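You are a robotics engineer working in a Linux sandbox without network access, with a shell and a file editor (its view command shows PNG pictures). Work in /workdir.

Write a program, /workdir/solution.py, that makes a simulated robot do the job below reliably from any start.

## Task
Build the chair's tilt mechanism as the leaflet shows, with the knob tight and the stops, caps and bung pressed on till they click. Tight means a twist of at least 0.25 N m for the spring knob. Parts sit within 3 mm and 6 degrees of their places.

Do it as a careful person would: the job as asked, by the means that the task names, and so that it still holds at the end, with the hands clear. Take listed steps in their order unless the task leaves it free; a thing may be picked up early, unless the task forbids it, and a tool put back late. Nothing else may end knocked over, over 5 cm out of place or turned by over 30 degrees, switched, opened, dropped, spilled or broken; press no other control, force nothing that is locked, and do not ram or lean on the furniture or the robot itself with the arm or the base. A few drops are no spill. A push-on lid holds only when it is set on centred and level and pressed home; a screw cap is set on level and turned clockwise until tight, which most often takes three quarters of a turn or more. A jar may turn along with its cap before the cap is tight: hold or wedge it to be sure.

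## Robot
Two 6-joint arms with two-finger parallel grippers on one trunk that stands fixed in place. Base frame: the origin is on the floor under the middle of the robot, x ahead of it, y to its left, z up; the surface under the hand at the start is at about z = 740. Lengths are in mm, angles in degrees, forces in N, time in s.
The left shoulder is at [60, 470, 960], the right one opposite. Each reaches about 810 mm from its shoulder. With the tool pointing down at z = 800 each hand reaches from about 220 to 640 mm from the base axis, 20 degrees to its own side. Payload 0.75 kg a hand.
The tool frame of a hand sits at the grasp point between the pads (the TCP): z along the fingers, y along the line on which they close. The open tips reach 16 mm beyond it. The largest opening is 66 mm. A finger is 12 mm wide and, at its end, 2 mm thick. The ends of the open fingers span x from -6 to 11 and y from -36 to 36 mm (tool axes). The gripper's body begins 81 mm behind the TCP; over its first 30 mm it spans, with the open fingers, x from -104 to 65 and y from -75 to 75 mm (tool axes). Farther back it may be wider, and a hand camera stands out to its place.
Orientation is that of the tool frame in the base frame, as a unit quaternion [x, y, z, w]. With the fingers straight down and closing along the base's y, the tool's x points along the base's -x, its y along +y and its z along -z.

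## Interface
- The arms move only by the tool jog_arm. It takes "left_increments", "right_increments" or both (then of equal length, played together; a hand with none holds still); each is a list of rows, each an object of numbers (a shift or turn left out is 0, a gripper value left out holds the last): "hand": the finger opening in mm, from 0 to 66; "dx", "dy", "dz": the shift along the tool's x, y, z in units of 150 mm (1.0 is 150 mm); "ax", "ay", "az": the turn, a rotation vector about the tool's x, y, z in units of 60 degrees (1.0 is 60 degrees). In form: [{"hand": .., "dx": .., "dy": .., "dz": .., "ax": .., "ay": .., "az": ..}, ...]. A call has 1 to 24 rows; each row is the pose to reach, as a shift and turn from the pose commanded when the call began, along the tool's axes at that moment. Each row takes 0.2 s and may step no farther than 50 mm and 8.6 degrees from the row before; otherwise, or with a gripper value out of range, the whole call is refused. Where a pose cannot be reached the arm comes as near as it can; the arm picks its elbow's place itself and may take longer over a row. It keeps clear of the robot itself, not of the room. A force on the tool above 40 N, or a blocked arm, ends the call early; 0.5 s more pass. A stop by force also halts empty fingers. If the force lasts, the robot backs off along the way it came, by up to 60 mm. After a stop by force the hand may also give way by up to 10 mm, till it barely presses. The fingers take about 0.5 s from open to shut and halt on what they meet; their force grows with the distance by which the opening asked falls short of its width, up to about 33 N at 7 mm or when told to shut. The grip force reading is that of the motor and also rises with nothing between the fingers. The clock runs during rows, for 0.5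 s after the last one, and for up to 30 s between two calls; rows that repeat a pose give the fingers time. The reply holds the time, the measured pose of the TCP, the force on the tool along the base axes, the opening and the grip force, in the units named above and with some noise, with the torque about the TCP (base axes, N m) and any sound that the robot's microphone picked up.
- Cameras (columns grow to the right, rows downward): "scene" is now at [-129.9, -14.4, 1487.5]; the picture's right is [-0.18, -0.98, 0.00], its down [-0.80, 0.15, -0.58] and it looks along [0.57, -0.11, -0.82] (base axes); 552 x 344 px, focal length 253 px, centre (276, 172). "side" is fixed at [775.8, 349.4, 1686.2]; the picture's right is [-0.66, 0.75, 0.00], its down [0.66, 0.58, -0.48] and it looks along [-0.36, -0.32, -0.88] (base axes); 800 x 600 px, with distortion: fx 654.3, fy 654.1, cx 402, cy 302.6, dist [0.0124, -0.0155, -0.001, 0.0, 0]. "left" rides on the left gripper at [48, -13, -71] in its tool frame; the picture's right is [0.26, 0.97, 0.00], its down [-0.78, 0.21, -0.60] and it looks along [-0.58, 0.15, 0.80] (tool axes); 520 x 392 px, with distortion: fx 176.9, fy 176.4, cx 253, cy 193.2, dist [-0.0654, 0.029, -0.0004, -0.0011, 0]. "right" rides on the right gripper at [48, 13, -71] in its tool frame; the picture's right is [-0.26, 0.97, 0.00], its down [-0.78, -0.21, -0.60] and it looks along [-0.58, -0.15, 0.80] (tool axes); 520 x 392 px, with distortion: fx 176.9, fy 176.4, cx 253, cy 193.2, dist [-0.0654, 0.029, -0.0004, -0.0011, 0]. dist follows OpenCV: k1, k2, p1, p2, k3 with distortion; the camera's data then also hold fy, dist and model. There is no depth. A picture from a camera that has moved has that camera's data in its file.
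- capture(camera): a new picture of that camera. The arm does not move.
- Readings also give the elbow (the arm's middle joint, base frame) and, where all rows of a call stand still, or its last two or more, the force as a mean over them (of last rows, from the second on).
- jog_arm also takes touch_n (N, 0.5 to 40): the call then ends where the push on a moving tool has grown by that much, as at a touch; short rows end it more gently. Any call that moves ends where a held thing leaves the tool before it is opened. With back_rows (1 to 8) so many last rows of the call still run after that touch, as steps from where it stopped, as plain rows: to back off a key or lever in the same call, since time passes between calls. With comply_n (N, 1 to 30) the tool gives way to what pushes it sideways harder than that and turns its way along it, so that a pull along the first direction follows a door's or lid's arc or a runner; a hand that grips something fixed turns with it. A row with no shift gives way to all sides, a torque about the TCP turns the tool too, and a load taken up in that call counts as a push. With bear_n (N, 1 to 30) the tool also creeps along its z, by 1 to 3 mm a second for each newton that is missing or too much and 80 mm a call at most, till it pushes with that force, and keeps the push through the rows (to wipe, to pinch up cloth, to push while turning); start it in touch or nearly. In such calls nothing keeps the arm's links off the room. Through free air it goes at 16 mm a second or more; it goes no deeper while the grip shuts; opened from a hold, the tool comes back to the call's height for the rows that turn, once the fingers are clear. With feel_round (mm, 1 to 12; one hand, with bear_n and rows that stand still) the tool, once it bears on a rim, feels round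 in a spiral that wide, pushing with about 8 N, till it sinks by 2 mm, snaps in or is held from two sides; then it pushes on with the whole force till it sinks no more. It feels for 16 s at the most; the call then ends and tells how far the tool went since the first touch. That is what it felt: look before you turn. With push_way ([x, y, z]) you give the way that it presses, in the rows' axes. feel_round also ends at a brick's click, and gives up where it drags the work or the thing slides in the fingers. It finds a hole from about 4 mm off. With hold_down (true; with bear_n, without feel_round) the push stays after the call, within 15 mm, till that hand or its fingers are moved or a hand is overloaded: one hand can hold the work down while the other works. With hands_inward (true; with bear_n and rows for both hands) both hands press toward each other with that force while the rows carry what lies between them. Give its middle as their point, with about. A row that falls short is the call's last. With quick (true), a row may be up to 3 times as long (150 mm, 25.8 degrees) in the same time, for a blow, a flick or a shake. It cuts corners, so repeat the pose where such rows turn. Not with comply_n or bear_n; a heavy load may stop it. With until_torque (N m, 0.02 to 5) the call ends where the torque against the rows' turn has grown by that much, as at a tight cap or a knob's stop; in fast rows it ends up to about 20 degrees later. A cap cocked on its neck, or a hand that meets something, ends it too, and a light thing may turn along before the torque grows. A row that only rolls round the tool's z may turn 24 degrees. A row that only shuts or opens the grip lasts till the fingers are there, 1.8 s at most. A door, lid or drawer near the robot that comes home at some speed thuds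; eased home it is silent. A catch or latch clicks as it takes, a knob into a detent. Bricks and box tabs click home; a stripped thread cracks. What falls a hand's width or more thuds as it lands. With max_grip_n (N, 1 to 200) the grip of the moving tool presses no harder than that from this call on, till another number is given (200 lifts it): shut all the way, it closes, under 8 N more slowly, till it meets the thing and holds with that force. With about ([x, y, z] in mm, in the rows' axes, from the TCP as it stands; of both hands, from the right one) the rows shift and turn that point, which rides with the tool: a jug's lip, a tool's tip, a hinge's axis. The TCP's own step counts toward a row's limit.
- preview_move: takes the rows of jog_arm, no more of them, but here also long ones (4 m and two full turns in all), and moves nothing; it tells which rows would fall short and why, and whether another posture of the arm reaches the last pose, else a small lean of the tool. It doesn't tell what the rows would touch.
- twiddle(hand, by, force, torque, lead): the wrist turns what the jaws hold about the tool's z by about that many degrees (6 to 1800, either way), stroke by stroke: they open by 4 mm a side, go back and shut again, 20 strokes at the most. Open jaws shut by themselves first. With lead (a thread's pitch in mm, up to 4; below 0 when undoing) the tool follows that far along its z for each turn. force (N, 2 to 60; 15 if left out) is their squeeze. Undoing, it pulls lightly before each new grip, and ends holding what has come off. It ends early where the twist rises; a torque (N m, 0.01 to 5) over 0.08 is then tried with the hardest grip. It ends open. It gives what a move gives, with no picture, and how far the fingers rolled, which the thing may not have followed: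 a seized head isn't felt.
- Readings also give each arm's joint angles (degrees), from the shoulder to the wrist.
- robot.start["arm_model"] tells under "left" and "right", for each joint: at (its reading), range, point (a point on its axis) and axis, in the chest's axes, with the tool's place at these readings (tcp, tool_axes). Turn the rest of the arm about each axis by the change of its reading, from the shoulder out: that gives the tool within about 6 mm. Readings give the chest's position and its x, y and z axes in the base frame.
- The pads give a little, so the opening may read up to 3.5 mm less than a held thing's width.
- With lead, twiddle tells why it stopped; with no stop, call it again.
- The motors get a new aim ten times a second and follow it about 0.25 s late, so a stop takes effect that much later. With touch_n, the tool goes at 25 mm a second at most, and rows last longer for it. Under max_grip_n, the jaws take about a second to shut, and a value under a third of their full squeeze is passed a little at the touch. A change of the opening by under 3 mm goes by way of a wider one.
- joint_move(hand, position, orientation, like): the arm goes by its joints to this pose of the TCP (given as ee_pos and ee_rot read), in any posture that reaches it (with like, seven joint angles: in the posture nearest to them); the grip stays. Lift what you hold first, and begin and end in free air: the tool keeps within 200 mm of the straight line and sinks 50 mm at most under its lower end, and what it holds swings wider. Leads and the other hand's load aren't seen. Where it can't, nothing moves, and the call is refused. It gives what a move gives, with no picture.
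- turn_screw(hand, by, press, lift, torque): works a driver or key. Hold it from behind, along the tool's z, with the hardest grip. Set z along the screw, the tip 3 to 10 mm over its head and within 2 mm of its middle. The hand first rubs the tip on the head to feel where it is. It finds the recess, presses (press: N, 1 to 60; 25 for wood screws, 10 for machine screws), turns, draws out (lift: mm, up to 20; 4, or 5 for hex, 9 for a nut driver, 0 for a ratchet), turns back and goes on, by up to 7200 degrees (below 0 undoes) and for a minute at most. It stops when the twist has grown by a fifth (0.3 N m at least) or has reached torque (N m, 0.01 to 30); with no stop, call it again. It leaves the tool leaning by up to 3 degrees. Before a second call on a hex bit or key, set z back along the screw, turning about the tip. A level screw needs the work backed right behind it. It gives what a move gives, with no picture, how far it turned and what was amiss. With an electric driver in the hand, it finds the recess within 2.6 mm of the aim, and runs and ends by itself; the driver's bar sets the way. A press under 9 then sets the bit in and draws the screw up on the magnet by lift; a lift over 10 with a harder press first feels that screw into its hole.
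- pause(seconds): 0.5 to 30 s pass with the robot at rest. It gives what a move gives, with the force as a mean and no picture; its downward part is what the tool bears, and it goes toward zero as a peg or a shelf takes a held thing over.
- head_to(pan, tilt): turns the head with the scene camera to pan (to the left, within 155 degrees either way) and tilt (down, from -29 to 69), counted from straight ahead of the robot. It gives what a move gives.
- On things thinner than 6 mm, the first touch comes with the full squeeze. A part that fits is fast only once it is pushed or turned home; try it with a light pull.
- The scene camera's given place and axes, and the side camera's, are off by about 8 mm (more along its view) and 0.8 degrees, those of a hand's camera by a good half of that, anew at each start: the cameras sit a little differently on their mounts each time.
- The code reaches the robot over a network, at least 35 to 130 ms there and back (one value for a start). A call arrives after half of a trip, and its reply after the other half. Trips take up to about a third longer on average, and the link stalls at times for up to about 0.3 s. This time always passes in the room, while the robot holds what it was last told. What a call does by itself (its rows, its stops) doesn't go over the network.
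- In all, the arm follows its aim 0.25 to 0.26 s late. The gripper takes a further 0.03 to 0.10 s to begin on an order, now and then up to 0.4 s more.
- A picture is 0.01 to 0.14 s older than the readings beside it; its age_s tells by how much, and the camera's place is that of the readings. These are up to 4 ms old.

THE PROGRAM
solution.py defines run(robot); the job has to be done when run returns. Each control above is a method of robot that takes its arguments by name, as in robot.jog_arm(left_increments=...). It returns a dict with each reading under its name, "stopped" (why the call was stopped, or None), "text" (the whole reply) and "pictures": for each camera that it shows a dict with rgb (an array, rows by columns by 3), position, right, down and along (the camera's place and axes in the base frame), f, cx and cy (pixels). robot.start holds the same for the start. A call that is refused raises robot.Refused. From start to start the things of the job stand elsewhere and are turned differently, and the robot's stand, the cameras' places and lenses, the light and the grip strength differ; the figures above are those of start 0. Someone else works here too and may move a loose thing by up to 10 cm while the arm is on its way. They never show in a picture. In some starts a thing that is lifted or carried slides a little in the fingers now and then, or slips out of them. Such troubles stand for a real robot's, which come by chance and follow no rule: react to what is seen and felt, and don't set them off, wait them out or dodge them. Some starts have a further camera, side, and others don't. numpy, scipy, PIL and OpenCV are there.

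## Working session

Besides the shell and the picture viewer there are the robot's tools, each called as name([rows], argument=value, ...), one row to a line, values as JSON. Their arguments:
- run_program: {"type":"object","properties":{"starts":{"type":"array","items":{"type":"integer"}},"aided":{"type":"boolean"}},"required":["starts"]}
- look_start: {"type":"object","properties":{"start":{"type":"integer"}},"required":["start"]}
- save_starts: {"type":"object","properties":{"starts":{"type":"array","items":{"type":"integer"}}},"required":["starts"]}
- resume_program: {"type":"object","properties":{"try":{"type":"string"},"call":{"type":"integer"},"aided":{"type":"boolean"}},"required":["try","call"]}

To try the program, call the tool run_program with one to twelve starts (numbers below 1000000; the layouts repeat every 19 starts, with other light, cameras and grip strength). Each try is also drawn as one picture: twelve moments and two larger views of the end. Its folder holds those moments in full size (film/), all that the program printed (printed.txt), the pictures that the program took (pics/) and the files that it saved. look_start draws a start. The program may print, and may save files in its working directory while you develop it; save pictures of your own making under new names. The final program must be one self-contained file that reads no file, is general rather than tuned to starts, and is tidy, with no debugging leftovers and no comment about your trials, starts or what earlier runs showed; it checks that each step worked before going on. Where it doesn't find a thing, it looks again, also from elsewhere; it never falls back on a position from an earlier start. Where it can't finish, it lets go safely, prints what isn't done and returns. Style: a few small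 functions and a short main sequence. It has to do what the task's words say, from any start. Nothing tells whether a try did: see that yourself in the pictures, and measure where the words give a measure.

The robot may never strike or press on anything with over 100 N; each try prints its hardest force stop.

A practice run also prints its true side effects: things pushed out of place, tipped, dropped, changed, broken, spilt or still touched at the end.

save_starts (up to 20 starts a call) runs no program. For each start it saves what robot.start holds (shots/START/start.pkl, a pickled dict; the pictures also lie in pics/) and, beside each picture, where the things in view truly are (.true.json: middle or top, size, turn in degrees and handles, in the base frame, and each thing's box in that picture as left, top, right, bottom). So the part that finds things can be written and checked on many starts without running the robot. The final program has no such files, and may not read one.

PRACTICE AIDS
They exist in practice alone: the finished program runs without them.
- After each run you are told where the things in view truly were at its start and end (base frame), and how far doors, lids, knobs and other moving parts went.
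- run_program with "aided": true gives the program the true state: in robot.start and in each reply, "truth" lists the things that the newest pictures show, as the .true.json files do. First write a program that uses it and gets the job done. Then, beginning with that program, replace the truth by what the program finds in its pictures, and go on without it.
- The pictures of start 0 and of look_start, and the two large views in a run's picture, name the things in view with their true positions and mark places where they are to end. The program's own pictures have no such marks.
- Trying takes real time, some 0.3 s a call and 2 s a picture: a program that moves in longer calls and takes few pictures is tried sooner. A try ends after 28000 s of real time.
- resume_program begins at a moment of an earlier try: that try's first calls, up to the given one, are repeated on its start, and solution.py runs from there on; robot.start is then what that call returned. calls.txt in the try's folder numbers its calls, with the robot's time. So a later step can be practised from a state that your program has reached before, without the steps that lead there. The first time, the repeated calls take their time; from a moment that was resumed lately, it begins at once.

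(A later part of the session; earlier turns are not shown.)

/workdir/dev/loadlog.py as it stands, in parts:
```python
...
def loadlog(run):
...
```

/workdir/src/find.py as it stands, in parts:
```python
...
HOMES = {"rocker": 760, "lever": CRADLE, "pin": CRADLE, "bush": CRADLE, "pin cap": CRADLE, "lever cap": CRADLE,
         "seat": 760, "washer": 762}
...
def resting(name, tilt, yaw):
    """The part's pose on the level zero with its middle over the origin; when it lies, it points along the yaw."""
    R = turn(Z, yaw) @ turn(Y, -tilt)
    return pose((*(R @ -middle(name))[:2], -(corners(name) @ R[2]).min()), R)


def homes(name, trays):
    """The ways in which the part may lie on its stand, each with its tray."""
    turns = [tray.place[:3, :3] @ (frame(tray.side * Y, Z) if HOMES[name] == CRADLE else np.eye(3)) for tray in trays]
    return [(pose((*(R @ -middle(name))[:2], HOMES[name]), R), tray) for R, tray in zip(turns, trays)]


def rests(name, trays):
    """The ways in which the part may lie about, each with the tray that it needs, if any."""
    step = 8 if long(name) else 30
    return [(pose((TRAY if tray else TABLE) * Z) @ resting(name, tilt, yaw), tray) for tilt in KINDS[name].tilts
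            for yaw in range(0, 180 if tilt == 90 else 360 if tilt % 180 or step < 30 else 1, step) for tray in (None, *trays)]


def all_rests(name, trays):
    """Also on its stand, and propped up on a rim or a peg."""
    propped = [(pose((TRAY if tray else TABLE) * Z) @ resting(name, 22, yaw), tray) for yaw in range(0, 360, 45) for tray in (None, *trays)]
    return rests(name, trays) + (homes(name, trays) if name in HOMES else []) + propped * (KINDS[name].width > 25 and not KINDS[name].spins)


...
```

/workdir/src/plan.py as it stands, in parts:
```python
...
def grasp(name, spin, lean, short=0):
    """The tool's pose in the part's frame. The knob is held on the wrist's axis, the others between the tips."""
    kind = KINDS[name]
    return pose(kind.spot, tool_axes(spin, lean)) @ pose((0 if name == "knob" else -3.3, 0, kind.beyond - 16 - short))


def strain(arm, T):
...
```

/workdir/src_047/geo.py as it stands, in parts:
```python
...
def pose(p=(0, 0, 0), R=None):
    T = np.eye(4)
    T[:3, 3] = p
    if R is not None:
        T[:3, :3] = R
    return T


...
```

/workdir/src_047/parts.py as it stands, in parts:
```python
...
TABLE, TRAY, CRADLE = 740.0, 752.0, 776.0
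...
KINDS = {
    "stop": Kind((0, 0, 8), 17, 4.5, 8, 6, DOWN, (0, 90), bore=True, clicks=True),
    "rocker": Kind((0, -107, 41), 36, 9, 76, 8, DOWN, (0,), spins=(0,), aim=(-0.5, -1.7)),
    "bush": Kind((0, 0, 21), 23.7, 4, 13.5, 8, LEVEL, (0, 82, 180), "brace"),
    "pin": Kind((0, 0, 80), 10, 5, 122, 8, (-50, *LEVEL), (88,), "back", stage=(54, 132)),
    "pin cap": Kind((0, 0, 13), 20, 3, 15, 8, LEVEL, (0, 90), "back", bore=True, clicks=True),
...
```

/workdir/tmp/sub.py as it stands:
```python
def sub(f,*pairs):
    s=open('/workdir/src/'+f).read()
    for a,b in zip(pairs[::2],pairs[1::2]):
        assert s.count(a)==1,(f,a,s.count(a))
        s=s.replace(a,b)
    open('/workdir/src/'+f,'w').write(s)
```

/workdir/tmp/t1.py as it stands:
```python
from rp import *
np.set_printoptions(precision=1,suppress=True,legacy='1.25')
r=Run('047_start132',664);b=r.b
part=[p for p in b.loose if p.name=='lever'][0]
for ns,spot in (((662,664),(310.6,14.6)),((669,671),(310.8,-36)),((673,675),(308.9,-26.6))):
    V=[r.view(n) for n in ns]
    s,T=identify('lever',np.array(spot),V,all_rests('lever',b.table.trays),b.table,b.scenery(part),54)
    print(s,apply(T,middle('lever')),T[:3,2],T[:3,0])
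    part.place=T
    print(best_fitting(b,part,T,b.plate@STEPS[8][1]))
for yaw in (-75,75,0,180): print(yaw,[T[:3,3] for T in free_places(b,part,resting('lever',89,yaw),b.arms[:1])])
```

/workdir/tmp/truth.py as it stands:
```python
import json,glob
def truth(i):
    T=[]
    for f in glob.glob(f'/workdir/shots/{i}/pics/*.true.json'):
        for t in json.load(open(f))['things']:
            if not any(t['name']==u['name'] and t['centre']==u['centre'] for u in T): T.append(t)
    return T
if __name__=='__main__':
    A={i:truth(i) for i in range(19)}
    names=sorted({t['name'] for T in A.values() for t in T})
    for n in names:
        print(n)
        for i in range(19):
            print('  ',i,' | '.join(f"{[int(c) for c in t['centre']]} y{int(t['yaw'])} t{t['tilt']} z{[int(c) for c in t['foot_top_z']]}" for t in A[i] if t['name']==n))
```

View /workdir/tmp/a.png

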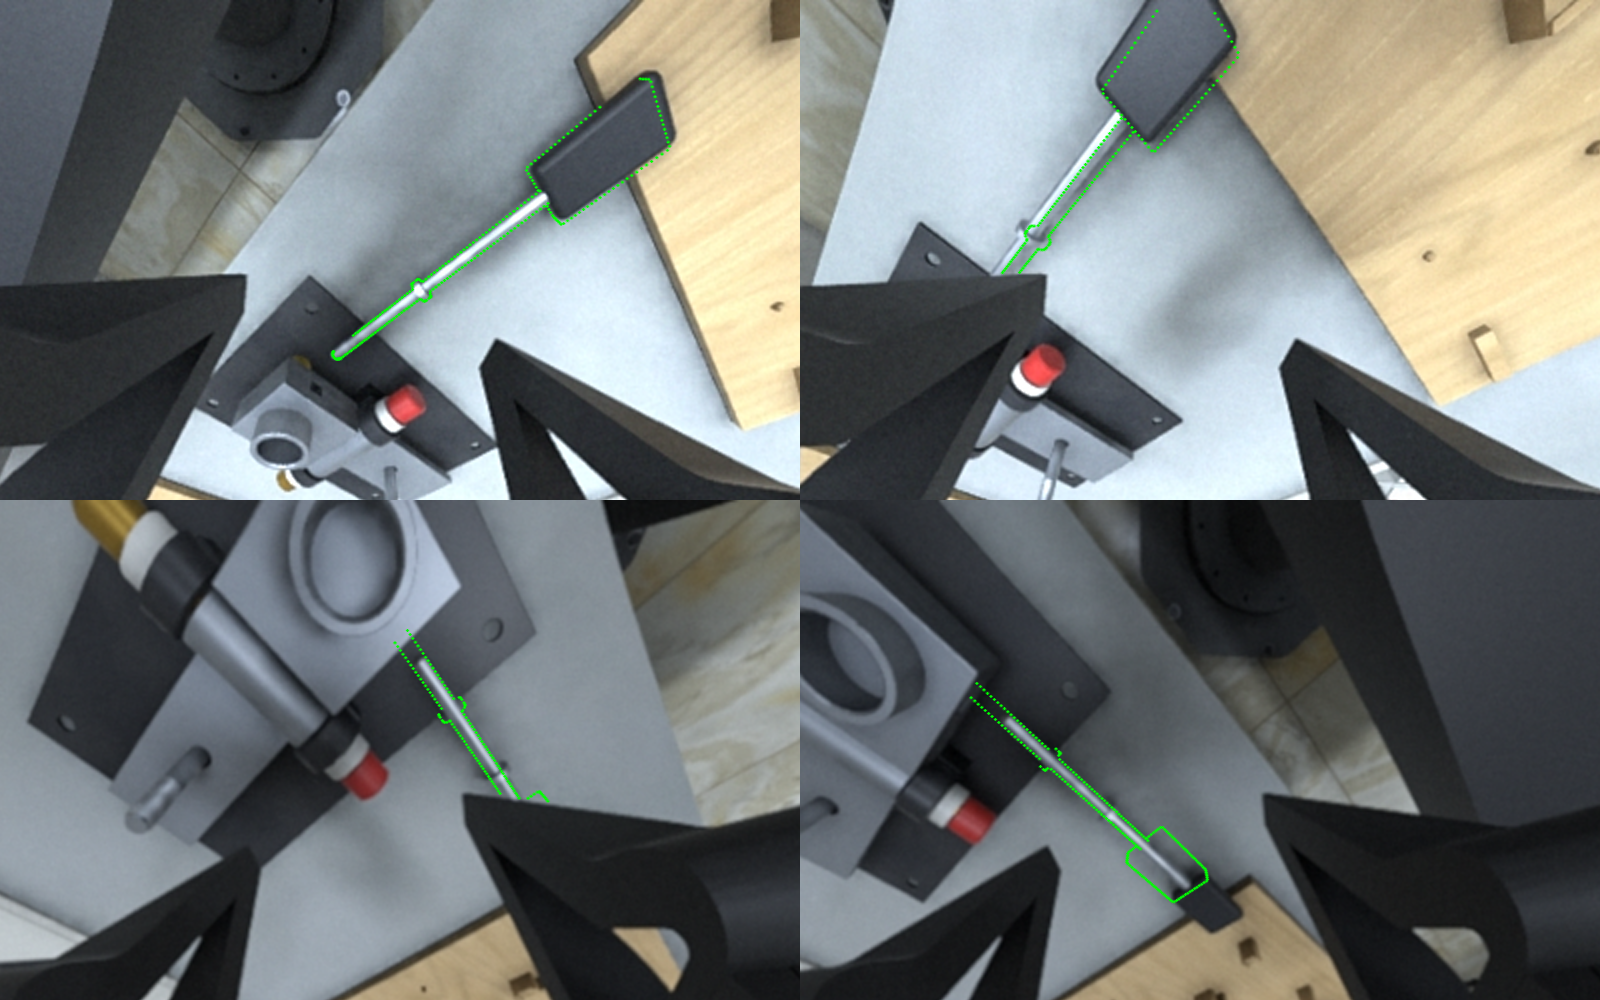

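```bash
cd /workdir/tmp; python - <<'E'
from sub import sub
sub('find.py',
'''def rests(name, trays):''','''def rests(name, trays, tilts=None):''',
'''@ resting(name, tilt, yaw), tray) for tilt in KINDS[name].tilts
''','''@ resting(name, tilt, yaw), tray) for tilt in tilts or KINDS[name].tilts
''',
'''    propped = [(pose((TRAY if tray else TABLE) * Z) @ resting(name, 22, yaw), tray) for yaw in range(0, 360, 45) for tray in (None, *trays)]
    return rests(name, trays) + (homes(name, trays) if name in HOMES else []) + propped * (KINDS[name].width > 25 and not KINDS[name].spins)
''','''    kind = KINDS[name]
    propped = (84,) if kind.stage else (22,) * (kind.width > 25 and not kind.spins)
    return rests(name, trays, kind.tilts + propped) + (homes(name, trays) if name in HOMES else [])
''')
E
OMP_NUM_THREADS=1 python t1.py
```

```text
   identify 0.67/0.54 0.39/0.37 0.74/0.65 0.23/0.28 0.57/0.45 0.65/0.57 0.47/0.44 0.54/0.53
0.7398175941456834 [309.1  13.1 754.4] [0.  1.  0.1] [ 0.  -0.1  1. ]
plans lever [('left', 4.4)]
<plan.Plan object at 0x7f1b2b67c2f0>
   identify 0.67/0.47 0.68/0.47 0.48/0.38 0.47/0.40 0.64/0.46 0.63/0.45 0.48/0.38 0.48/0.39
0.6759497177871792 [308.8 -26.7 751.4] [-0. -1. -0.] [-0. -0.  1.]
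plans lever [None]
None
   identify 0.67/0.47 0.67/0.47 0.44/0.45 0.72/0.63 0.55/0.48 0.64/0.47 0.61/0.47
0.7196118161816143 [308.8  15.9 756.6] [0.  1.  0.1] [-0.  -0.1  1. ]
plans lever [('left', 3.6)]
<plan.Plan object at 0x7f1b29760050>
-75 [array([ 540.6, -133.1,  745.2])]
75 []
0 [array([434. ,  52.5, 745.2]), array([539. , 382.5, 745.2]), array([599. , 382.5, 745.2])]
180 [array([236. ,  52.5, 745.2]), array([341. , 382.5, 745.2]), array([401. , 382.5, 745.2])]
```

```bash
cd /workdir; for f in runs/04[2-7]_*/out.txt; do awk -v f=$f '/^=====/{st=$2" "$3} /^(take|spin|drag|stroke)/{t=$1" "$2" "$3} /TROUBLE.*(left the tool|slipped)/{n=$NF; getline; getline; getline; print substr(f,6,12), st, t, n, "|", $0}' $f; done | sed 's/  */ /g' | cut -c1-160
```

```text
042_start15/ 0 stop take knob right #78 | recover knob 0.0 [ 312.8 -186.5 775. ]
042_start15/ 3 rocker take rocker left #258 | recover rocker 0.0 [525.3 290.3 879.5]
043_start56/ 13 knob take knob right #901 | recover knob 0.0 [ 490.4 -401. 786.2]
044_start61/ 13 secure stroke 299 True #1098 | plate [ 6.9 5.3 0. -0. -0. -2.4] 13 184
044_start71/ 13 secure stroke 299 True #989 | plate [ 8.8 -11.9 0.1 0. 0.1 2.9] 24 238
045_start82/ 13 fit_part take knob right #850 | recover knob 0.0 [ 412.7 -464.9 780.1]
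045_start85/ 14 fit_part take bung right #1319 | CHECKPOINT 1319 cpu 121 mb 344 07:56
045_start89/ 0 fit_part take spring right #74 | recover spring 0.0 [ 426.6 -215.3 868.6]
046_start113 13 fit_part take knob right #1110 | recover knob 0.0 [ 470.1 -339.3 795.2]
046_start99/ 0 fit_part spin right 199 #123 | plate at [362.2 -76.9] -173
047_start117 0 fit_part spin right -40 #115 | plate at [363.8 -63.4] -28
047_start129 10 fit_part take seat right #609 | recover seat 0.0 [ 421.4 -258.5 796.7]
047_start132 8 fit_part take lever left #652 | recover lever 0.0 [308.6 -84.3 765.4]
```

```bash
cd /workdir; python build.py aid y2; cd tmp;  (OMP_NUM_THREADS=1 timeout 550 python mock.py 3 14 2 > m1.txt 2>&1 &  OMP_NUM_THREADS=1 timeout 550 python mock.py 18 7 4 > m2.txt 2>&1; wait); grep -hE "=====|TROUBLE|HIT|Error|error|spin|drag" m1.txt m2.txt | cut -c1-100
```

```text
===== 3 fitted 15 calls 467 42 s
drag left [-38.2, -10.0, 13.0, -90.0, 0.0] [-68. -20.   0.] 2.6
spin left -41 90
drag right [38.2, -10.0, 13.0, -90.0, 0.0] [-10. -70.  -0.] 2.6
===== 14 fitted 15 calls 460 37 s
drag right [-38.2, -10.0, 13.0, -90.0, 0.0] [-26.  87.   0.] 2.6
spin right -102 270
===== 2 fitted 15 calls 469 45 s
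drag right [-38.2, -10.0, 13.0, -90.0, 0.0] [-16. -18.   0.] 2.6
spin right -21 270
===== 18 fitted 15 calls 516 58 s
drag right [38.2, -10.0, 22.0, -90.0, 20.0] [-131.  -80.    0.] 6.7
spin right 111 90
===== 7 fitted 15 calls 470 44 s
drag right [-38.2, -10.0, 13.0, -90.0, 0.0] [-63.  63.   0.] 2.6
===== 4 fitted 15 calls 488 46 s
drag right [38.2, -10.0, 13.0, -90.0, 0.0] [-7. 99.  0.] 2.6
spin right 198 90
```

```bash
cd /workdir; rm -rf src_048; cp -r src src_048; python -m py_compile solution.py
```

```text
(no output)
```

run_program(starts=[134,135,136,140,141,142,143,146,147,149,151,152], aided=true)

```text
start 134: the program ran to its end; ended at 1517 s after 964 calls; force stops 0; side effects: none; picture: runs/048_start134/film.png
truly, at the start (base frame, mm): cheek plate middle [461.0, 63.0, 786.0], turned -142.0 degrees; socket rocker middle [617.0, 344.0, 785.0], turned -4.0 degrees; pivot bush middle [446.0, 333.0, 776.0], turned 86.0 degrees; pivot bush middle [430.0, -188.0, 776.0], turned 85.0 degrees; pivot pin middle [350.0, -251.0, 776.0], turned -24.0 degrees; paddle lever middle [373.0, 360.0, 776.0], turned -56.0 degrees; spring seat middle [505.0, -192.0, 766.0], turned -95.0 degrees; tension spring middle [618.0, -191.0, 774.0], turned 148.0 degrees; thrust washer middle [493.0, -333.0, 764.0], turned -95.0 degrees; tilt stop middle [620.0, 164.0, 746.0], turned 74.0 degrees; tilt stop middle [634.0, 540.0, 746.0], turned -11.0 degrees; tilt stop middle [513.0, 365.0, 758.0], turned 137.0 degrees; pin cap middle [452.0, 416.0, 776.0], turned 5.0 degrees; lever cap middle [423.0, -274.0, 776.0], turned 58.0 degrees; spring knob middle [599.0, -260.0, 768.0], turned 176.0 degrees; socket bung middle [415.0, -420.0, 752.0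], turned 113.0 degrees
truly, at the end (base frame, mm): cheek plate middle [402.0, -54.0, 786.0], turned -97.0 degrees; socket rocker middle [410.0, -56.0, 781.0], turned -96.0 degrees; pivot bush middle [398.0, -10.0, 770.0], turned 64.0 degrees; pivot bush middle [387.0, -96.0, 770.0], turned -7.0 degrees; pivot pin middle [393.0, -55.0, 769.0], turned 84.0 degrees; paddle lever middle [349.0, 8.0, 769.0], turned -93.0 degrees; spring seat middle [447.0, -60.0, 770.0], turned -141.0 degrees; tension spring middle [447.0, -59.0, 792.0], turned -158.0 degrees; thrust washer middle [448.0, -59.0, 816.0], turned 128.0 degrees; tilt stop middle [333.0, -26.0, 750.0], turned -23.0 degrees; tilt stop middle [490.0, -78.0, 750.0], turned 66.0 degrees; tilt stop middle [328.0, -64.0, 750.0], turned 145.0 degrees; pin cap middle [401.0, 10.0, 769.0], turned 168.0 degrees; lever cap middle [336.0, -87.0, 771.0], turned -110.0 degrees; spring knob middle [448.0, -60.0, 835.0], turned -52.0 degrees; socket bung middle [341.0, -48.0, 807.0], turned 121.0 degrees
fitted 15 []

start 135: the program ran to its end; ended at 1532 s after 958 calls; force stops 0; side effects: none; picture: runs/048_start135/film.png
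truly, at the start (base frame, mm): cheek plate middle [433.0, -100.0, 786.0], turned -80.0 degrees; socket rocker middle [565.0, 220.0, 785.0], turned 0.0 degrees; pivot bush middle [395.0, 198.0, 776.0], turned 90.0 degrees; pivot bush middle [395.0, -363.0, 776.0], turned 90.0 degrees; pivot pin middle [320.0, -432.0, 776.0], turned -26.0 degrees; paddle lever middle [320.0, 220.0, 776.0], turned -52.0 degrees; spring seat middle [470.0, -360.0, 766.0], turned -90.0 degrees; tension spring middle [552.0, -525.0, 774.0], turned -176.0 degrees; thrust washer middle [470.0, -502.0, 764.0], turned -90.0 degrees; tilt stop middle [432.0, 386.0, 746.0], turned -178.0 degrees; tilt stop middle [589.0, -75.0, 746.0], turned -127.0 degrees; tilt stop middle [632.0, 178.0, 746.0], turned -106.0 degrees; pin cap middle [395.0, 281.0, 776.0], turned 8.0 degrees; lever cap middle [395.0, -449.0, 776.0], turned 64.0 degrees; spring knob middle [563.0, -409.0, 768.0], turned 111.0 degrees; socket bung middle [315.0, -310.0, 752.0], turned -77.0 degrees
truly, at the end (base frame, mm): cheek plate middle [370.0, -136.0, 786.0], turned -84.0 degrees; socket rocker middle [377.0, -135.0, 781.0], turned -82.0 degrees; pivot bush middle [355.0, -94.0, 770.0], turned 102.0 degrees; pivot bush middle [365.0, -180.0, 770.0], turned 7.0 degrees; pivot pin middle [360.0, -139.0, 769.0], turned 83.0 degrees; paddle lever middle [302.0, -89.0, 769.0], turned -81.0 degrees; spring seat middle [416.0, -132.0, 770.0], turned -143.0 degrees; tension spring middle [416.0, -132.0, 792.0], turned -80.0 degrees; thrust washer middle [416.0, -131.0, 816.0], turned -140.0 degrees; tilt stop middle [460.0, -138.0, 750.0], turned 22.0 degrees; tilt stop middle [296.0, -125.0, 750.0], turned 91.0 degrees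; tilt stop middle [300.0, -163.0, 750.0], turned -121.0 degrees; pin cap middle [352.0, -74.0, 769.0], turned 10.0 degrees; lever cap middle [313.0, -184.0, 771.0], turned -107.0 degrees; spring knob middle [415.0, -131.0, 835.0], turned -145.0 degrees; socket bung middle [309.0, -145.0, 807.0], turned -25.0 degrees
fitted 15 []

start 136: the program ran to its end; ended at 1619 s after 1017 calls; force stops 0; side effects: none; picture: runs/048_start136/film.png
truly, at the start (base frame, mm): cheek plate middle [442.0, 25.0, 786.0], turned -61.0 degrees; socket rocker middle [547.0, 388.0, 785.0], turned 3.0 degrees; pivot bush middle [378.0, 358.0, 776.0], turned 93.0 degrees; pivot bush middle [398.0, -211.0, 776.0], turned 91.0 degrees; pivot pin middle [324.0, -281.0, 776.0], turned -22.0 degrees; paddle lever middle [302.0, 376.0, 776.0], turned -49.0 degrees; spring seat middle [473.0, -207.0, 766.0], turned -89.0 degrees; tension spring middle [571.0, -412.0, 762.0], turned -60.0 degrees; thrust washer middle [474.0, -349.0, 764.0], turned -89.0 degrees; tilt stop middle [427.0, 348.0, 758.0], turned -82.0 degrees; tilt stop middle [518.0, 199.0, 746.0], turned -58.0 degrees; tilt stop middle [474.0, 179.0, 746.0], turned -2.0 degrees; pin cap middle [374.0, 441.0, 776.0], turned 11.0 degrees; lever cap middle [399.0, -297.0, 776.0], turned 63.0 degrees; spring knob middle [438.0, -147.0, 762.0], turned -86.0 degrees; socket bung middle [582.0, -196.0, 764.0], turned 45.0 degrees
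truly, at the end (base frame, mm): cheek plate middle [364.0, -71.0, 786.0], turned -90.0 degrees; socket rocker middle [371.0, -72.0, 781.0], turned -88.0 degrees; pivot bush middle [353.0, -29.0, 770.0], turned 1.0 degrees; pivot bush middle [354.0, -114.0, 770.0], turned 130.0 degrees; pivot pin middle [354.0, -74.0, 769.0], turned 53.0 degrees; paddle lever middle [301.0, -17.0, 769.0], turned -87.0 degrees; spring seat middle [409.0, -72.0, 770.0], turned 71.0 degrees; tension spring middle [409.0, -72.0, 792.0], turned -16.0 degrees; thrust washer middle [410.0, -71.0, 816.0], turned 15.0 degrees; tilt stop middle [454.0, -83.0, 750.0], turned 60.0 degrees; tilt stop middle [292.0, -91.0, 750.0], turned 150.0 degrees; tilt stop middle [292.0, -53.0, 750.0], turned 30.0 degrees; pin cap middle [353.0, -8.0, 769.0], turned 176.0 degrees; lever cap middle [302.0, -113.0, 771.0], turned -82.0 degrees; spring knob middle [410.0, -71.0, 835.0], turned 148.0 degrees; socket bung middle [302.0, -73.0, 807.0], turned -136.0 degrees
fitted 15 []

start 140: the program ran to its end; ended at 1299 s after 856 calls; force stops 0; side effects: none; picture: runs/048_start140/film.png
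truly, at the start (base frame, mm): cheek plate middle [420.0, -124.0, 786.0], turned -97.0 degrees; socket rocker middle [595.0, 330.0, 785.0], turned -14.0 degrees; pivot bush middle [425.0, 350.0, 776.0], turned 76.0 degrees; pivot bush middle [395.0, -263.0, 776.0], turned 90.0 degrees; pivot pin middle [320.0, -333.0, 776.0], turned -25.0 degrees; paddle lever middle [357.0, 390.0, 776.0], turned -66.0 degrees; spring seat middle [470.0, -260.0, 766.0], turned -90.0 degrees; tension spring middle [574.0, -145.0, 762.0], turned -77.0 degrees; thrust washer middle [470.0, -402.0, 764.0], turned -90.0 degrees; tilt stop middle [457.0, 126.0, 746.0], turned -165.0 degrees; tilt stop middle [554.0, 160.0, 746.0], turned -78.0 degrees; tilt stop middle [271.0, 191.0, 746.0], turned -156.0 degrees; pin cap middle [445.0, 431.0, 776.0], turned -6.0 degrees; lever cap middle [395.0, -349.0, 776.0], turned 63.0 degrees; spring knob middle [486.0, -464.0, 756.0], turned -162.0 degrees; socket bung middle [412.0, -449.0, 752.0], turned 49.0 degrees
truly, at the end (base frame, mm): cheek plate middle [354.0, -60.0, 786.0], turned -92.0 degrees; socket rocker middle [362.0, -60.0, 781.0], turned -91.0 degrees; pivot bush middle [346.0, -17.0, 770.0], turned 51.0 degrees; pivot bush middle [343.0, -103.0, 770.0], turned 2.0 degrees; pivot pin middle [345.0, -62.0, 769.0], turned 104.0 degrees; paddle lever middle [295.0, -3.0, 769.0], turned -89.0 degrees; spring seat middle [400.0, -62.0, 770.0], turned -47.0 degrees; tension spring middle [400.0, -62.0, 792.0], turned 10.0 degrees; thrust washer middle [400.0, -61.0, 816.0], turned 148.0 degrees; tilt stop middle [282.0, -76.0, 750.0], turned -136.0 degrees; tilt stop middle [444.0, -75.0, 750.0], turned 177.0 degrees; tilt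 stop middle [283.0, -38.0, 750.0], turned 83.0 degrees; pin cap middle [347.0, 4.0, 769.0], turned 162.0 degrees; lever cap middle [291.0, -99.0, 771.0], turned -178.0 degrees; spring knob middle [400.0, -62.0, 835.0], turned -110.0 degrees; socket bung middle [293.0, -59.0, 807.0], turned -177.0 degrees
fitted 15 []

start 141: the program ran to its end; ended at 1644 s after 1052 calls; force stops 0; side effects: none; picture: runs/048_start141/film.png
truly, at the start (base frame, mm): cheek plate middle [425.0, 63.0, 786.0], turned -178.0 degrees; socket rocker middle [589.0, 337.0, 785.0], turned -1.0 degrees; pivot bush middle [419.0, 317.0, 776.0], turned 89.0 degrees; pivot bush middle [441.0, -257.0, 776.0], turned 87.0 degrees; pivot pin middle [363.0, -323.0, 776.0], turned -27.0 degrees; paddle lever middle [344.0, 340.0, 776.0], turned -53.0 degrees; spring seat middle [516.0, -258.0, 766.0], turned -93.0 degrees; tension spring middle [356.0, -175.0, 762.0], turned -73.0 degrees; thrust washer middle [509.0, -400.0, 764.0], turned -93.0 degrees; tilt stop middle [678.0, 364.0, 746.0], turned 54.0 degrees; tilt stop middle [673.0, 243.0, 746.0], turned 64.0 degrees; tilt stop middle [390.0, 363.0, 758.0], turned 11.0 degrees; pin cap middle [420.0, 400.0, 776.0], turned 8.0 degrees; lever cap middle [437.0, -343.0, 776.0], turned 60.0 degrees; spring knob middle [439.0, -130.0, 756.0], turned 49.0 degrees; socket bung middle [620.0, -232.0, 764.0], turned 129.0 degrees
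truly, at the end (base frame, mm): cheek plate middle [409.0, -112.0, 786.0], turned -94.0 degrees; socket rocker middle [416.0, -113.0, 781.0], turned -93.0 degrees; pivot bush middle [402.0, -69.0, 770.0], turned 124.0 degrees; pivot bush middle [396.0, -155.0, 770.0], turned -4.0 degrees; pivot pin middle [399.0, -114.0, 769.0], turned 100.0 degrees; paddle lever middle [351.0, -54.0, 769.0], turned -91.0 degrees; spring seat middle [454.0, -116.0, 770.0], turned -153.0 degrees; tension spring middle [454.0, -116.0, 792.0], turned 44.0 degrees; thrust washer middle [455.0, -115.0, 816.0], turned 71.0 degrees; tilt stop middle [498.0, -130.0, 750.0], turned -37.0 degrees; tilt stop middle [336.0, -127.0, 750.0], turned -17.0 degrees; tilt stop middle [338.0, -89.0, 750.0], turned 54.0 degrees; pin cap middle [403.0, -49.0, 769.0], turned 117.0 degrees; lever cap middle [345.0, -149.0, 771.0], turned -20.0 degrees; spring knob middle [455.0, -115.0, 835.0], turned -55.0 degrees; socket bung middle [347.0, -110.0, 807.0], turned -70.0 degrees
fitted 15 []

start 142: the program ran to its end; ended at 1718 s after 1066 calls; force stops 0; side effects: none; picture: runs/048_start142/film.png
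truly, at the start (base frame, mm): cheek plate middle [532.0, -7.0, 786.0], turned 67.0 degrees; socket rocker middle [607.0, 258.0, 785.0], turned -5.0 degrees; pivot bush middle [435.0, 251.0, 776.0], turned 85.0 degrees; pivot bush middle [445.0, -313.0, 776.0], turned 90.0 degrees; pivot pin middle [370.0, -383.0, 776.0], turned -24.0 degrees; paddle lever middle [363.0, 280.0, 776.0], turned -57.0 degrees; spring seat middle [520.0, -310.0, 766.0], turned -90.0 degrees; tension spring middle [693.0, -394.0, 755.0], turned -88.0 degrees; thrust washer middle [520.0, -452.0, 764.0], turned -90.0 degrees; tilt stop middle [711.0, 256.0, 746.0], turned 78.0 degrees; tilt stop middle [462.0, 215.0, 758.0], turned -91.0 degrees; tilt stop middle [341.0, -113.0, 746.0], turned -57.0 degrees; pin cap middle [443.0, 334.0, 776.0], turned 3.0 degrees; lever cap middle [445.0, -399.0, 776.0], turned 63.0 degrees; spring knob middle [404.0, -224.0, 756.0], turned 51.0 degrees; socket bung middle [613.0, -285.0, 764.0], turned 100.0 degrees
truly, at the end (base frame, mm): cheek plate middle [409.0, -112.0, 786.0], turned -93.0 degrees; socket rocker middle [417.0, -112.0, 781.0], turned -92.0 degrees; pivot bush middle [401.0, -68.0, 770.0], turned 59.0 degrees; pivot bush middle [397.0, -154.0, 770.0], turned -3.0 degrees; pivot pin middle [399.0, -113.0, 769.0], turned 99.0 degrees; paddle lever middle [351.0, -53.0, 769.0], turned -89.0 degrees; spring seat middle [456.0, -114.0, 770.0], turned -71.0 degrees; tension spring middle [456.0, -114.0, 792.0], turned -154.0 degrees; thrust washer middle [455.0, -114.0, 816.0], turned 12.0 degrees; tilt stop middle [498.0, -128.0, 750.0], turned 92.0 degrees; tilt stop middle [338.0, -89.0, 750.0], turned 72.0 degrees; tilt stop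 middle [336.0, -127.0, 750.0], turned -73.0 degrees; pin cap middle [402.0, -48.0, 769.0], turned 130.0 degrees; lever cap middle [346.0, -149.0, 771.0], turned -130.0 degrees; spring knob middle [455.0, -114.0, 835.0], turned 6.0 degrees; socket bung middle [348.0, -110.0, 807.0], turned -67.0 degrees
Trouble: the left arm was stopped: stopped in row 8 (left hand): the held thing left the tool; the commanded pose is now the measured one
fitted 15 []

start 143: the program ran to its end; ended at 1622 s after 983 calls; force stops 0; side effects: none; picture: runs/048_start143/film.png
truly, at the start (base frame, mm): cheek plate middle [416.0, -83.0, 786.0], turned 106.0 degrees; socket rocker middle [534.0, 342.0, 785.0], turned 0.0 degrees; pivot bush middle [364.0, 321.0, 776.0], turned 90.0 degrees; pivot bush middle [395.0, -263.0, 776.0], turned 90.0 degrees; pivot pin middle [320.0, -332.0, 776.0], turned -21.0 degrees; paddle lever middle [289.0, 343.0, 776.0], turned -53.0 degrees; spring seat middle [470.0, -260.0, 766.0], turned -90.0 degrees; tension spring middle [342.0, -231.0, 774.0], turned -81.0 degrees; thrust washer middle [470.0, -402.0, 764.0], turned -90.0 degrees; tilt stop middle [340.0, 96.0, 746.0], turned 69.0 degrees; tilt stop middle [592.0, 180.0, 746.0], turned 141.0 degrees; tilt stop middle [298.0, 173.0, 746.0], turned -119.0 degrees; pin cap middle [364.0, 404.0, 776.0], turned 8.0 degrees; lever cap middle [395.0, -349.0, 776.0], turned 62.0 degrees; spring knob middle [371.0, -467.0, 756.0], turned -77.0 degrees; socket bung middle [583.0, -82.0, 752.0], turned 110.0 degrees
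truly, at the end (base frame, mm): cheek plate middle [343.0, -62.0, 786.0], turned -93.0 degrees; socket rocker middle [350.0, -63.0, 781.0], turned -92.0 degrees; pivot bush middle [335.0, -19.0, 770.0], turned 68.0 degrees; pivot bush middle [330.0, -105.0, 770.0], turned 88.0 degrees; pivot pin middle [333.0, -64.0, 769.0], turned -14.0 degrees; paddle lever middle [284.0, -4.0, 769.0], turned -90.0 degrees; spring seat middle [388.0, -66.0, 770.0], turned 117.0 degrees; tension spring middle [388.0, -66.0, 792.0], turned 138.0 degrees; thrust washer middle [389.0, -65.0, 816.0], turned -138.0 degrees; tilt stop middle [272.0, -39.0, 750.0], turned 89.0 degrees; tilt stop middle [270.0, -77.0, 750.0], turned 0.0 degrees; tilt stop middle [432.0, -80.0, 750.0], turned 161.0 degrees; pin cap middle [336.0, 1.0, 769.0], turned 178.0 degrees; lever cap middle [278.0, -100.0, 771.0], turned -168.0 degrees; spring knob middle [389.0, -65.0, 835.0], turned -49.0 degrees; socket bung middle [281.0, -60.0, 807.0], turned -165.0 degrees
fitted 15 []

start 146: the program ran to its end; ended at 1440 s after 959 calls; force stops 0; side effects: none; picture: runs/048_start146/film.png
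truly, at the start (base frame, mm): cheek plate middle [516.0, -8.0, 786.0], turned 1.0 degrees; socket rocker middle [559.0, 299.0, 785.0], turned -3.0 degrees; pivot bush middle [388.0, 286.0, 776.0], turned 87.0 degrees; pivot bush middle [395.0, -263.0, 776.0], turned 90.0 degrees; pivot pin middle [320.0, -333.0, 776.0], turned -25.0 degrees; paddle lever middle [315.0, 312.0, 776.0], turned -55.0 degrees; spring seat middle [470.0, -260.0, 766.0], turned -90.0 degrees; tension spring middle [375.0, -180.0, 762.0], turned -137.0 degrees; thrust washer middle [470.0, -402.0, 764.0], turned -90.0 degrees; tilt stop middle [362.0, 333.0, 758.0], turned -64.0 degrees; tilt stop middle [330.0, 496.0, 746.0], turned -94.0 degrees; tilt stop middle [332.0, -22.0, 746.0], turned 136.0 degrees; pin cap middle [393.0, 369.0, 776.0], turned 5.0 degrees; lever cap middle [395.0, -349.0, 776.0], turned 63.0 degrees; spring knob middle [473.0, -475.0, 756.0], turned 48.0 degrees; socket bung middle [350.0, -85.0, 752.0], turned -123.0 degrees
truly, at the end (base frame, mm): cheek plate middle [357.0, -62.0, 786.0], turned -85.0 degrees; socket rocker middle [364.0, -61.0, 781.0], turned -84.0 degrees; pivot bush middle [343.0, -20.0, 770.0], turned 89.0 degrees; pivot bush middle [350.0, -105.0, 770.0], turned 150.0 degrees; pivot pin middle [347.0, -64.0, 769.0], turned 42.0 degrees; paddle lever middle [290.0, -12.0, 769.0], turned -82.0 degrees; spring seat middle [403.0, -58.0, 770.0], turned 75.0 degrees; tension spring middle [403.0, -59.0, 792.0], turned 77.0 degrees; thrust washer middle [403.0, -58.0, 816.0], turned 18.0 degrees; tilt stop middle [286.0, -86.0, 750.0], turned 79.0 degrees; tilt stop middle [447.0, -66.0, 750.0], turned 2.0 degrees; tilt stop middle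 [283.0, -49.0, 750.0], turned 170.0 degrees; pin cap middle [341.0, 1.0, 769.0], turned 160.0 degrees; lever cap middle [299.0, -108.0, 771.0], turned -134.0 degrees; spring knob middle [402.0, -58.0, 835.0], turned 72.0 degrees; socket bung middle [295.0, -68.0, 807.0], turned -29.0 degrees
fitted 15 []

start 147: the program ran to its end; ended at 1537 s after 996 calls; force stops 0; side effects: none; picture: runs/048_start147/film.png
truly, at the start (base frame, mm): cheek plate middle [413.0, -197.0, 786.0], turned 0.0 degrees; socket rocker middle [565.0, 220.0, 785.0], turned 0.0 degrees; pivot bush middle [395.0, 198.0, 776.0], turned 90.0 degrees; pivot bush middle [395.0, -363.0, 776.0], turned 90.0 degrees; pivot pin middle [320.0, -433.0, 776.0], turned -27.0 degrees; paddle lever middle [320.0, 221.0, 776.0], turned -51.0 degrees; spring seat middle [470.0, -360.0, 766.0], turned -90.0 degrees; tension spring middle [411.0, -530.0, 774.0], turned 111.0 degrees; thrust washer middle [470.0, -502.0, 764.0], turned -90.0 degrees; tilt stop middle [488.0, 374.0, 749.0], turned -159.0 degrees; tilt stop middle [281.0, 76.0, 746.0], turned -154.0 degrees; tilt stop middle [433.0, 64.0, 746.0], turned 104.0 degrees; pin cap middle [395.0, 281.0, 776.0], turned 8.0 degrees; lever cap middle [395.0, -449.0, 776.0], turned 64.0 degrees; spring knob middle [572.0, -442.0, 768.0], turned 152.0 degrees; socket bung middle [592.0, -348.0, 764.0], turned 110.0 degrees
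truly, at the end (base frame, mm): cheek plate middle [376.0, -120.0, 786.0], turned -88.0 degrees; socket rocker middle [384.0, -120.0, 781.0], turned -86.0 degrees; pivot bush middle [364.0, -78.0, 770.0], turned 74.0 degrees; pivot bush middle [369.0, -164.0, 770.0], turned 159.0 degrees; pivot pin middle [367.0, -123.0, 769.0], turned 65.0 degrees; paddle lever middle [312.0, -68.0, 769.0], turned -85.0 degrees; spring seat middle [422.0, -118.0, 770.0], turned -43.0 degrees; tension spring middle [423.0, -118.0, 792.0], turned 98.0 degrees; thrust washer middle [422.0, -119.0, 816.0], turned -163.0 degrees; tilt stop middle [467.0, -128.0, 750.0], turned 1.0 degrees; tilt stop middle [304.0, -104.0, 750.0], turned -30.0 degrees; tilt stop middle [305.0, -142.0, 750.0], turned -178.0 degrees; pin cap middle [363.0, -57.0, 769.0], turned 16.0 degrees; lever cap middle [317.0, -164.0, 771.0], turned -119.0 degrees; spring knob middle [422.0, -118.0, 835.0], turned 1.0 degrees; socket bung middle [315.0, -124.0, 807.0], turned 66.0 degrees
Trouble: the right arm was stopped: stopped in row 7 (right hand): the held thing left the tool; the commanded pose is now the measured one
fitted 15 []

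start 149: the program ran to its end; ended at 1522 s after 1015 calls; force stops 0; side effects: none; picture: runs/048_start149/film.png
truly, at the start (base frame, mm): cheek plate middle [426.0, -62.0, 786.0], turned 178.0 degrees; socket rocker middle [558.0, 242.0, 785.0], turned -9.0 degrees; pivot bush middle [386.0, 246.0, 776.0], turned 81.0 degrees; pivot bush middle [381.0, -304.0, 776.0], turned 89.0 degrees; pivot pin middle [305.0, -372.0, 776.0], turned -27.0 degrees; paddle lever middle [315.0, 279.0, 776.0], turned -61.0 degrees; spring seat middle [456.0, -303.0, 766.0], turned -91.0 degrees; tension spring middle [524.0, -528.0, 762.0], turned 5.0 degrees; thrust washer middle [453.0, -445.0, 764.0], turned -91.0 degrees; tilt stop middle [292.0, 46.0, 746.0], turned -53.0 degrees; tilt stop middle [570.0, -22.0, 746.0], turned 149.0 degrees; tilt stop middle [577.0, -137.0, 746.0], turned -125.0 degrees; pin cap middle [399.0, 328.0, 776.0], turned 0.0 degrees; lever cap middle [379.0, -390.0, 776.0], turned 62.0 degrees; spring knob middle [592.0, -462.0, 766.0], turned 96.0 degrees; socket bung middle [585.0, -329.0, 764.0], turned -112.0 degrees
truly, at the end (base frame, mm): cheek plate middle [370.0, -79.0, 786.0], turned -95.0 degrees; socket rocker middle [377.0, -80.0, 781.0], turned -94.0 degrees; pivot bush middle [364.0, -35.0, 770.0], turned 36.0 degrees; pivot bush middle [356.0, -120.0, 770.0], turned -84.0 degrees; pivot pin middle [360.0, -80.0, 769.0], turned 46.0 degrees; paddle lever middle [313.0, -18.0, 769.0], turned -91.0 degrees; spring seat middle [415.0, -83.0, 770.0], turned 129.0 degrees; tension spring middle [416.0, -82.0, 792.0], turned 103.0 degrees; thrust washer middle [415.0, -83.0, 816.0], turned -126.0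 degrees; tilt stop middle [300.0, -53.0, 750.0], turned -109.0 degrees; tilt stop middle [458.0, -99.0, 750.0], turned -155.0 degrees; tilt stop middle [296.0, -91.0, 750.0], turned -80.0 degrees; pin cap middle [365.0, -15.0, 769.0], turned 167.0 degrees; lever cap middle [305.0, -114.0, 771.0], turned -79.0 degrees; spring knob middle [415.0, -83.0, 835.0], turned -94.0 degrees; socket bung middle [308.0, -74.0, 807.0], turned 86.0 degrees
fitted 15 []

start 151: the program ran to its end; ended at 1644 s after 1024 calls; force stops 0; side effects: none; picture: runs/048_start151/film.png
truly, at the start (base frame, mm): cheek plate middle [514.0, -40.0, 786.0], turned 171.0 degrees; socket rocker middle [565.0, 220.0, 785.0], turned 0.0 degrees; pivot bush middle [395.0, 198.0, 776.0], turned 90.0 degrees; pivot bush middle [376.0, -346.0, 776.0], turned 98.0 degrees; pivot pin middle [311.0, -425.0, 776.0], turned -16.0 degrees; paddle lever middle [320.0, 220.0, 776.0], turned -52.0 degrees; spring seat middle [450.0, -333.0, 766.0], turned -82.0 degrees; tension spring middle [533.0, -203.0, 762.0], turned 167.0 degrees; thrust washer middle [469.0, -474.0, 764.0], turned -82.0 degrees; tilt stop middle [373.0, 34.0, 746.0], turned -152.0 degrees; tilt stop middle [419.0, 113.0, 758.0], turned -17.0 degrees; tilt stop middle [671.0, 223.0, 746.0], turned -158.0 degrees; pin cap middle [395.0, 281.0, 776.0], turned 8.0 degrees; lever cap middle [387.0, -432.0, 776.0], turned 70.0 degrees; spring knob middle [309.0, -298.0, 763.0], turned 65.0 degrees; socket bung middle [466.0, -585.0, 752.0], turned -31.0 degrees
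truly, at the end (base frame, mm): cheek plate middle [370.0, -122.0, 786.0], turned -91.0 degrees; socket rocker middle [377.0, -122.0, 781.0], turned -90.0 degrees; pivot bush middle [361.0, -79.0, 770.0], turned 78.0 degrees; pivot bush middle [359.0, -165.0, 770.0], turned -1.0 degrees; pivot pin middle [360.0, -124.0, 769.0], turned 106.0 degrees; paddle lever middle [309.0, -66.0, 769.0], turned -88.0 degrees; spring seat middle [415.0, -123.0, 770.0], turned -16.0 degrees; tension spring middle [415.0, -124.0, 792.0], turned 120.0 degrees; thrust washer middle [416.0, -123.0, 816.0], turned 44.0 degrees; tilt stop middle [297.0, -140.0, 750.0], turned -91.0 degrees; tilt stop middle [298.0, -102.0, 750.0], turned 12.0 degrees; tilt stop middle [459.0, -136.0, 750.0], turned -41.0 degrees; pin cap middle [361.0, -58.0, 769.0], turned 44.0 degrees; lever cap middle [308.0, -162.0, 771.0], turned -67.0 degrees; spring knob middle [416.0, -123.0, 835.0], turned 124.0 degrees; socket bung middle [308.0, -122.0, 807.0], turned -123.0 degrees
fitted 15 []

start 152: the program ran to its end; ended at 1597 s after 1034 calls; force stops 0; side effects: none; picture: runs/048_start152/film.png
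truly, at the start (base frame, mm): cheek plate middle [520.0, -39.0, 786.0], turned 151.0 degrees; socket rocker middle [615.0, 270.0, 785.0], turned 0.0 degrees; pivot bush middle [445.0, 248.0, 776.0], turned 90.0 degrees; pivot bush middle [414.0, -307.0, 776.0], turned 88.0 degrees; pivot pin middle [337.0, -375.0, 776.0], turned -25.0 degrees; paddle lever middle [370.0, 270.0, 776.0], turned -52.0 degrees; spring seat middle [489.0, -307.0, 766.0], turned -92.0 degrees; tension spring middle [324.0, -524.0, 755.0], turned -177.0 degrees; thrust washer middle [485.0, -449.0, 764.0], turned -92.0 degrees; tilt stop middle [496.0, 266.0, 758.0], turned 14.0 degrees; tilt stop middle [424.0, 177.0, 758.0], turned -49.0 degrees; tilt stop middle [530.0, 132.0, 746.0], turned -143.0 degrees; pin cap middle [445.0, 331.0, 776.0], turned 8.0 degrees; lever cap middle [412.0, -394.0, 776.0], turned 61.0 degrees; spring knob middle [570.0, -261.0, 764.0], turned 2.0 degrees; socket bung middle [435.0, -251.0, 752.0], turned -87.0 degrees
truly, at the end (base frame, mm): cheek plate middle [380.0, -90.0, 786.0], turned -92.0 degrees; socket rocker middle [388.0, -91.0, 781.0], turned -91.0 degrees; pivot bush middle [372.0, -47.0, 770.0], turned 71.0 degrees; pivot bush middle [369.0, -133.0, 770.0], turned -4.0 degrees; pivot pin middle [371.0, -92.0, 769.0], turned 50.0 degrees; paddle lever middle [321.0, -33.0, 769.0], turned -88.0 degrees; spring seat middle [426.0, -92.0, 770.0], turned 58.0 degrees; tension spring middle [426.0, -91.0, 792.0], turned 70.0 degrees; thrust washer middle [426.0, -92.0, 816.0], turned -152.0 degrees; tilt stop middle [470.0, -106.0, 750.0], turned 162.0 degrees; tilt stop middle [309.0, -68.0, 750.0], turned 85.0 degrees; tilt stop middle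 [308.0, -106.0, 750.0], turned -145.0 degrees; pin cap middle [373.0, -27.0, 769.0], turned 164.0 degrees; lever cap middle [317.0, -128.0, 771.0], turned -126.0 degrees; spring knob middle [426.0, -92.0, 835.0], turned 179.0 degrees; socket bung middle [319.0, -89.0, 807.0], turned 14.0 degrees
fitted 15 []
```

```bash
cd /workdir; python - <<'E'
import glob,re,numpy as np,collections,pickle,sys
sys.path.append('/workdir/dev');from loadlog import loadlog
np.set_printoptions(precision=1,suppress=True,linewidth=200)
D=collections.defaultdict(list)
for f in sorted(glob.glob('/workdir/runs/048_*/out.txt')):
    run=f.split('/')[-2];st,log,base=loadlog(run)
    snd=' '.join(m for l in log for m in re.findall(r'heard: ([^\n]*)',l[2]['text']))
    strokes=[l.split() for l in open(f) if l.startswith('stroke')]
    print(run,collections.Counter(snd.replace(',',' ').split()),[(s[1],s[2][0],s[-1]) for s in strokes[-3:]])
    last={}
    for l in log:
        for t in l[2].get('truth') or []:
            if t['name'] in('paddle lever','socket rocker','pivot pin','spring knob','socket bung','pin cap','lever cap','thrust washer','tension spring','spring seat'): last[t['name']]=t
    for k,t in last.items(): D[k].append(t['tilt'])
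for k,v in D.items(): print(k,v)
print(last['paddle lever'])
E
```

```text
048_start134 Counter({'snap': 6}) [('294', 'T', '0.12'), ('137', 'F', '-0.53'), ('9', 'F', '-0.61')]
048_start135 Counter({'snap': 7, 'pop': 1}) [('294', 'T', '0.16'), ('156', 'F', '-0.44'), ('8', 'F', '-0.83')]
048_start136 Counter({'snap': 6}) [('294', 'T', '0.13'), ('161', 'F', '-0.56'), ('21', 'F', '-0.67')]
048_start140 Counter({'snap': 7, 'pop': 1}) [('294', 'T', '0.09'), ('152', 'F', '-0.58'), ('10', 'F', '-0.6')]
048_start141 Counter({'snap': 7, 'pop': 1}) [('295', 'T', '0.09'), ('152', 'F', '-0.36'), ('8', 'F', '-0.57')]
048_start142 Counter({'snap': 6}) [('295', 'T', '0.1'), ('149', 'F', '-0.63'), ('8', 'F', '-0.78')]
048_start143 Counter({'snap': 7, 'pop': 1}) [('294', 'T', '0.12'), ('148', 'F', '-0.52'), ('9', 'F', '-0.85')]
048_start146 Counter({'snap': 6}) [('294', 'T', '0.13'), ('153', 'F', '-0.56'), ('8', 'F', '-0.83')]
048_start147 Counter({'snap': 6}) [('294', 'T', '0.07'), ('158', 'F', '-0.62'), ('20', 'F', '-0.8')]
048_start149 Counter({'snap': 7, 'pop': 1}) [('294', 'T', '0.1'), ('163', 'F', '-0.63'), ('20', 'F', '-0.72')]
048_start151 Counter({'snap': 6}) [('294', 'T', '0.1'), ('147', 'F', '-0.6'), ('11', 'F', '-0.68')]
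048_start152 Counter({'snap': 6}) [('295', 'T', '0.12'), ('148', 'F', '-0.62'), ('20', 'F', '-0.68')]
socket rocker [0, 0, 0, 0, 0, 0, 0, 0, 0, 0, 0, 0]
pivot pin [90, 90, 90, 90, 90, 90, 90, 90, 90, 90, 90, 90]
paddle lever [89, 89, 89, 89, 89, 89, 89, 89, 89, 89, 89, 89]
spring seat [0, 0, 0, 0, 0, 0, 0, 0, 0, 0, 0, 0]
tension spring [0, 0, 0, 0, 0, 180, 0, 0, 0, 0, 0, 0]
thrust washer [0, 0, 0, 0, 0, 0, 0, 0, 0, 0, 0, 0]
pin cap [90, 90, 90, 90, 90, 90, 90, 90, 90, 90, 90, 90]
lever cap [89, 89, 89, 89, 89, 89, 89, 89, 89, 89, 89, 89]
spring knob [0, 0, 0, 0, 0, 0, 0, 0, 0, 0, 0, 0]
socket bung [0, 0, 0, 0, 0, 0, 0, 0, 0, 0, 0, 0]
{'name': 'paddle lever', 'centre': [321.0, -33.0, 769.0], 'size': [14.0, 32.0, 198.0], 'yaw': -88.0, 'tilt': 89, 'foot_top_z': [759.0, 778.0]}
```

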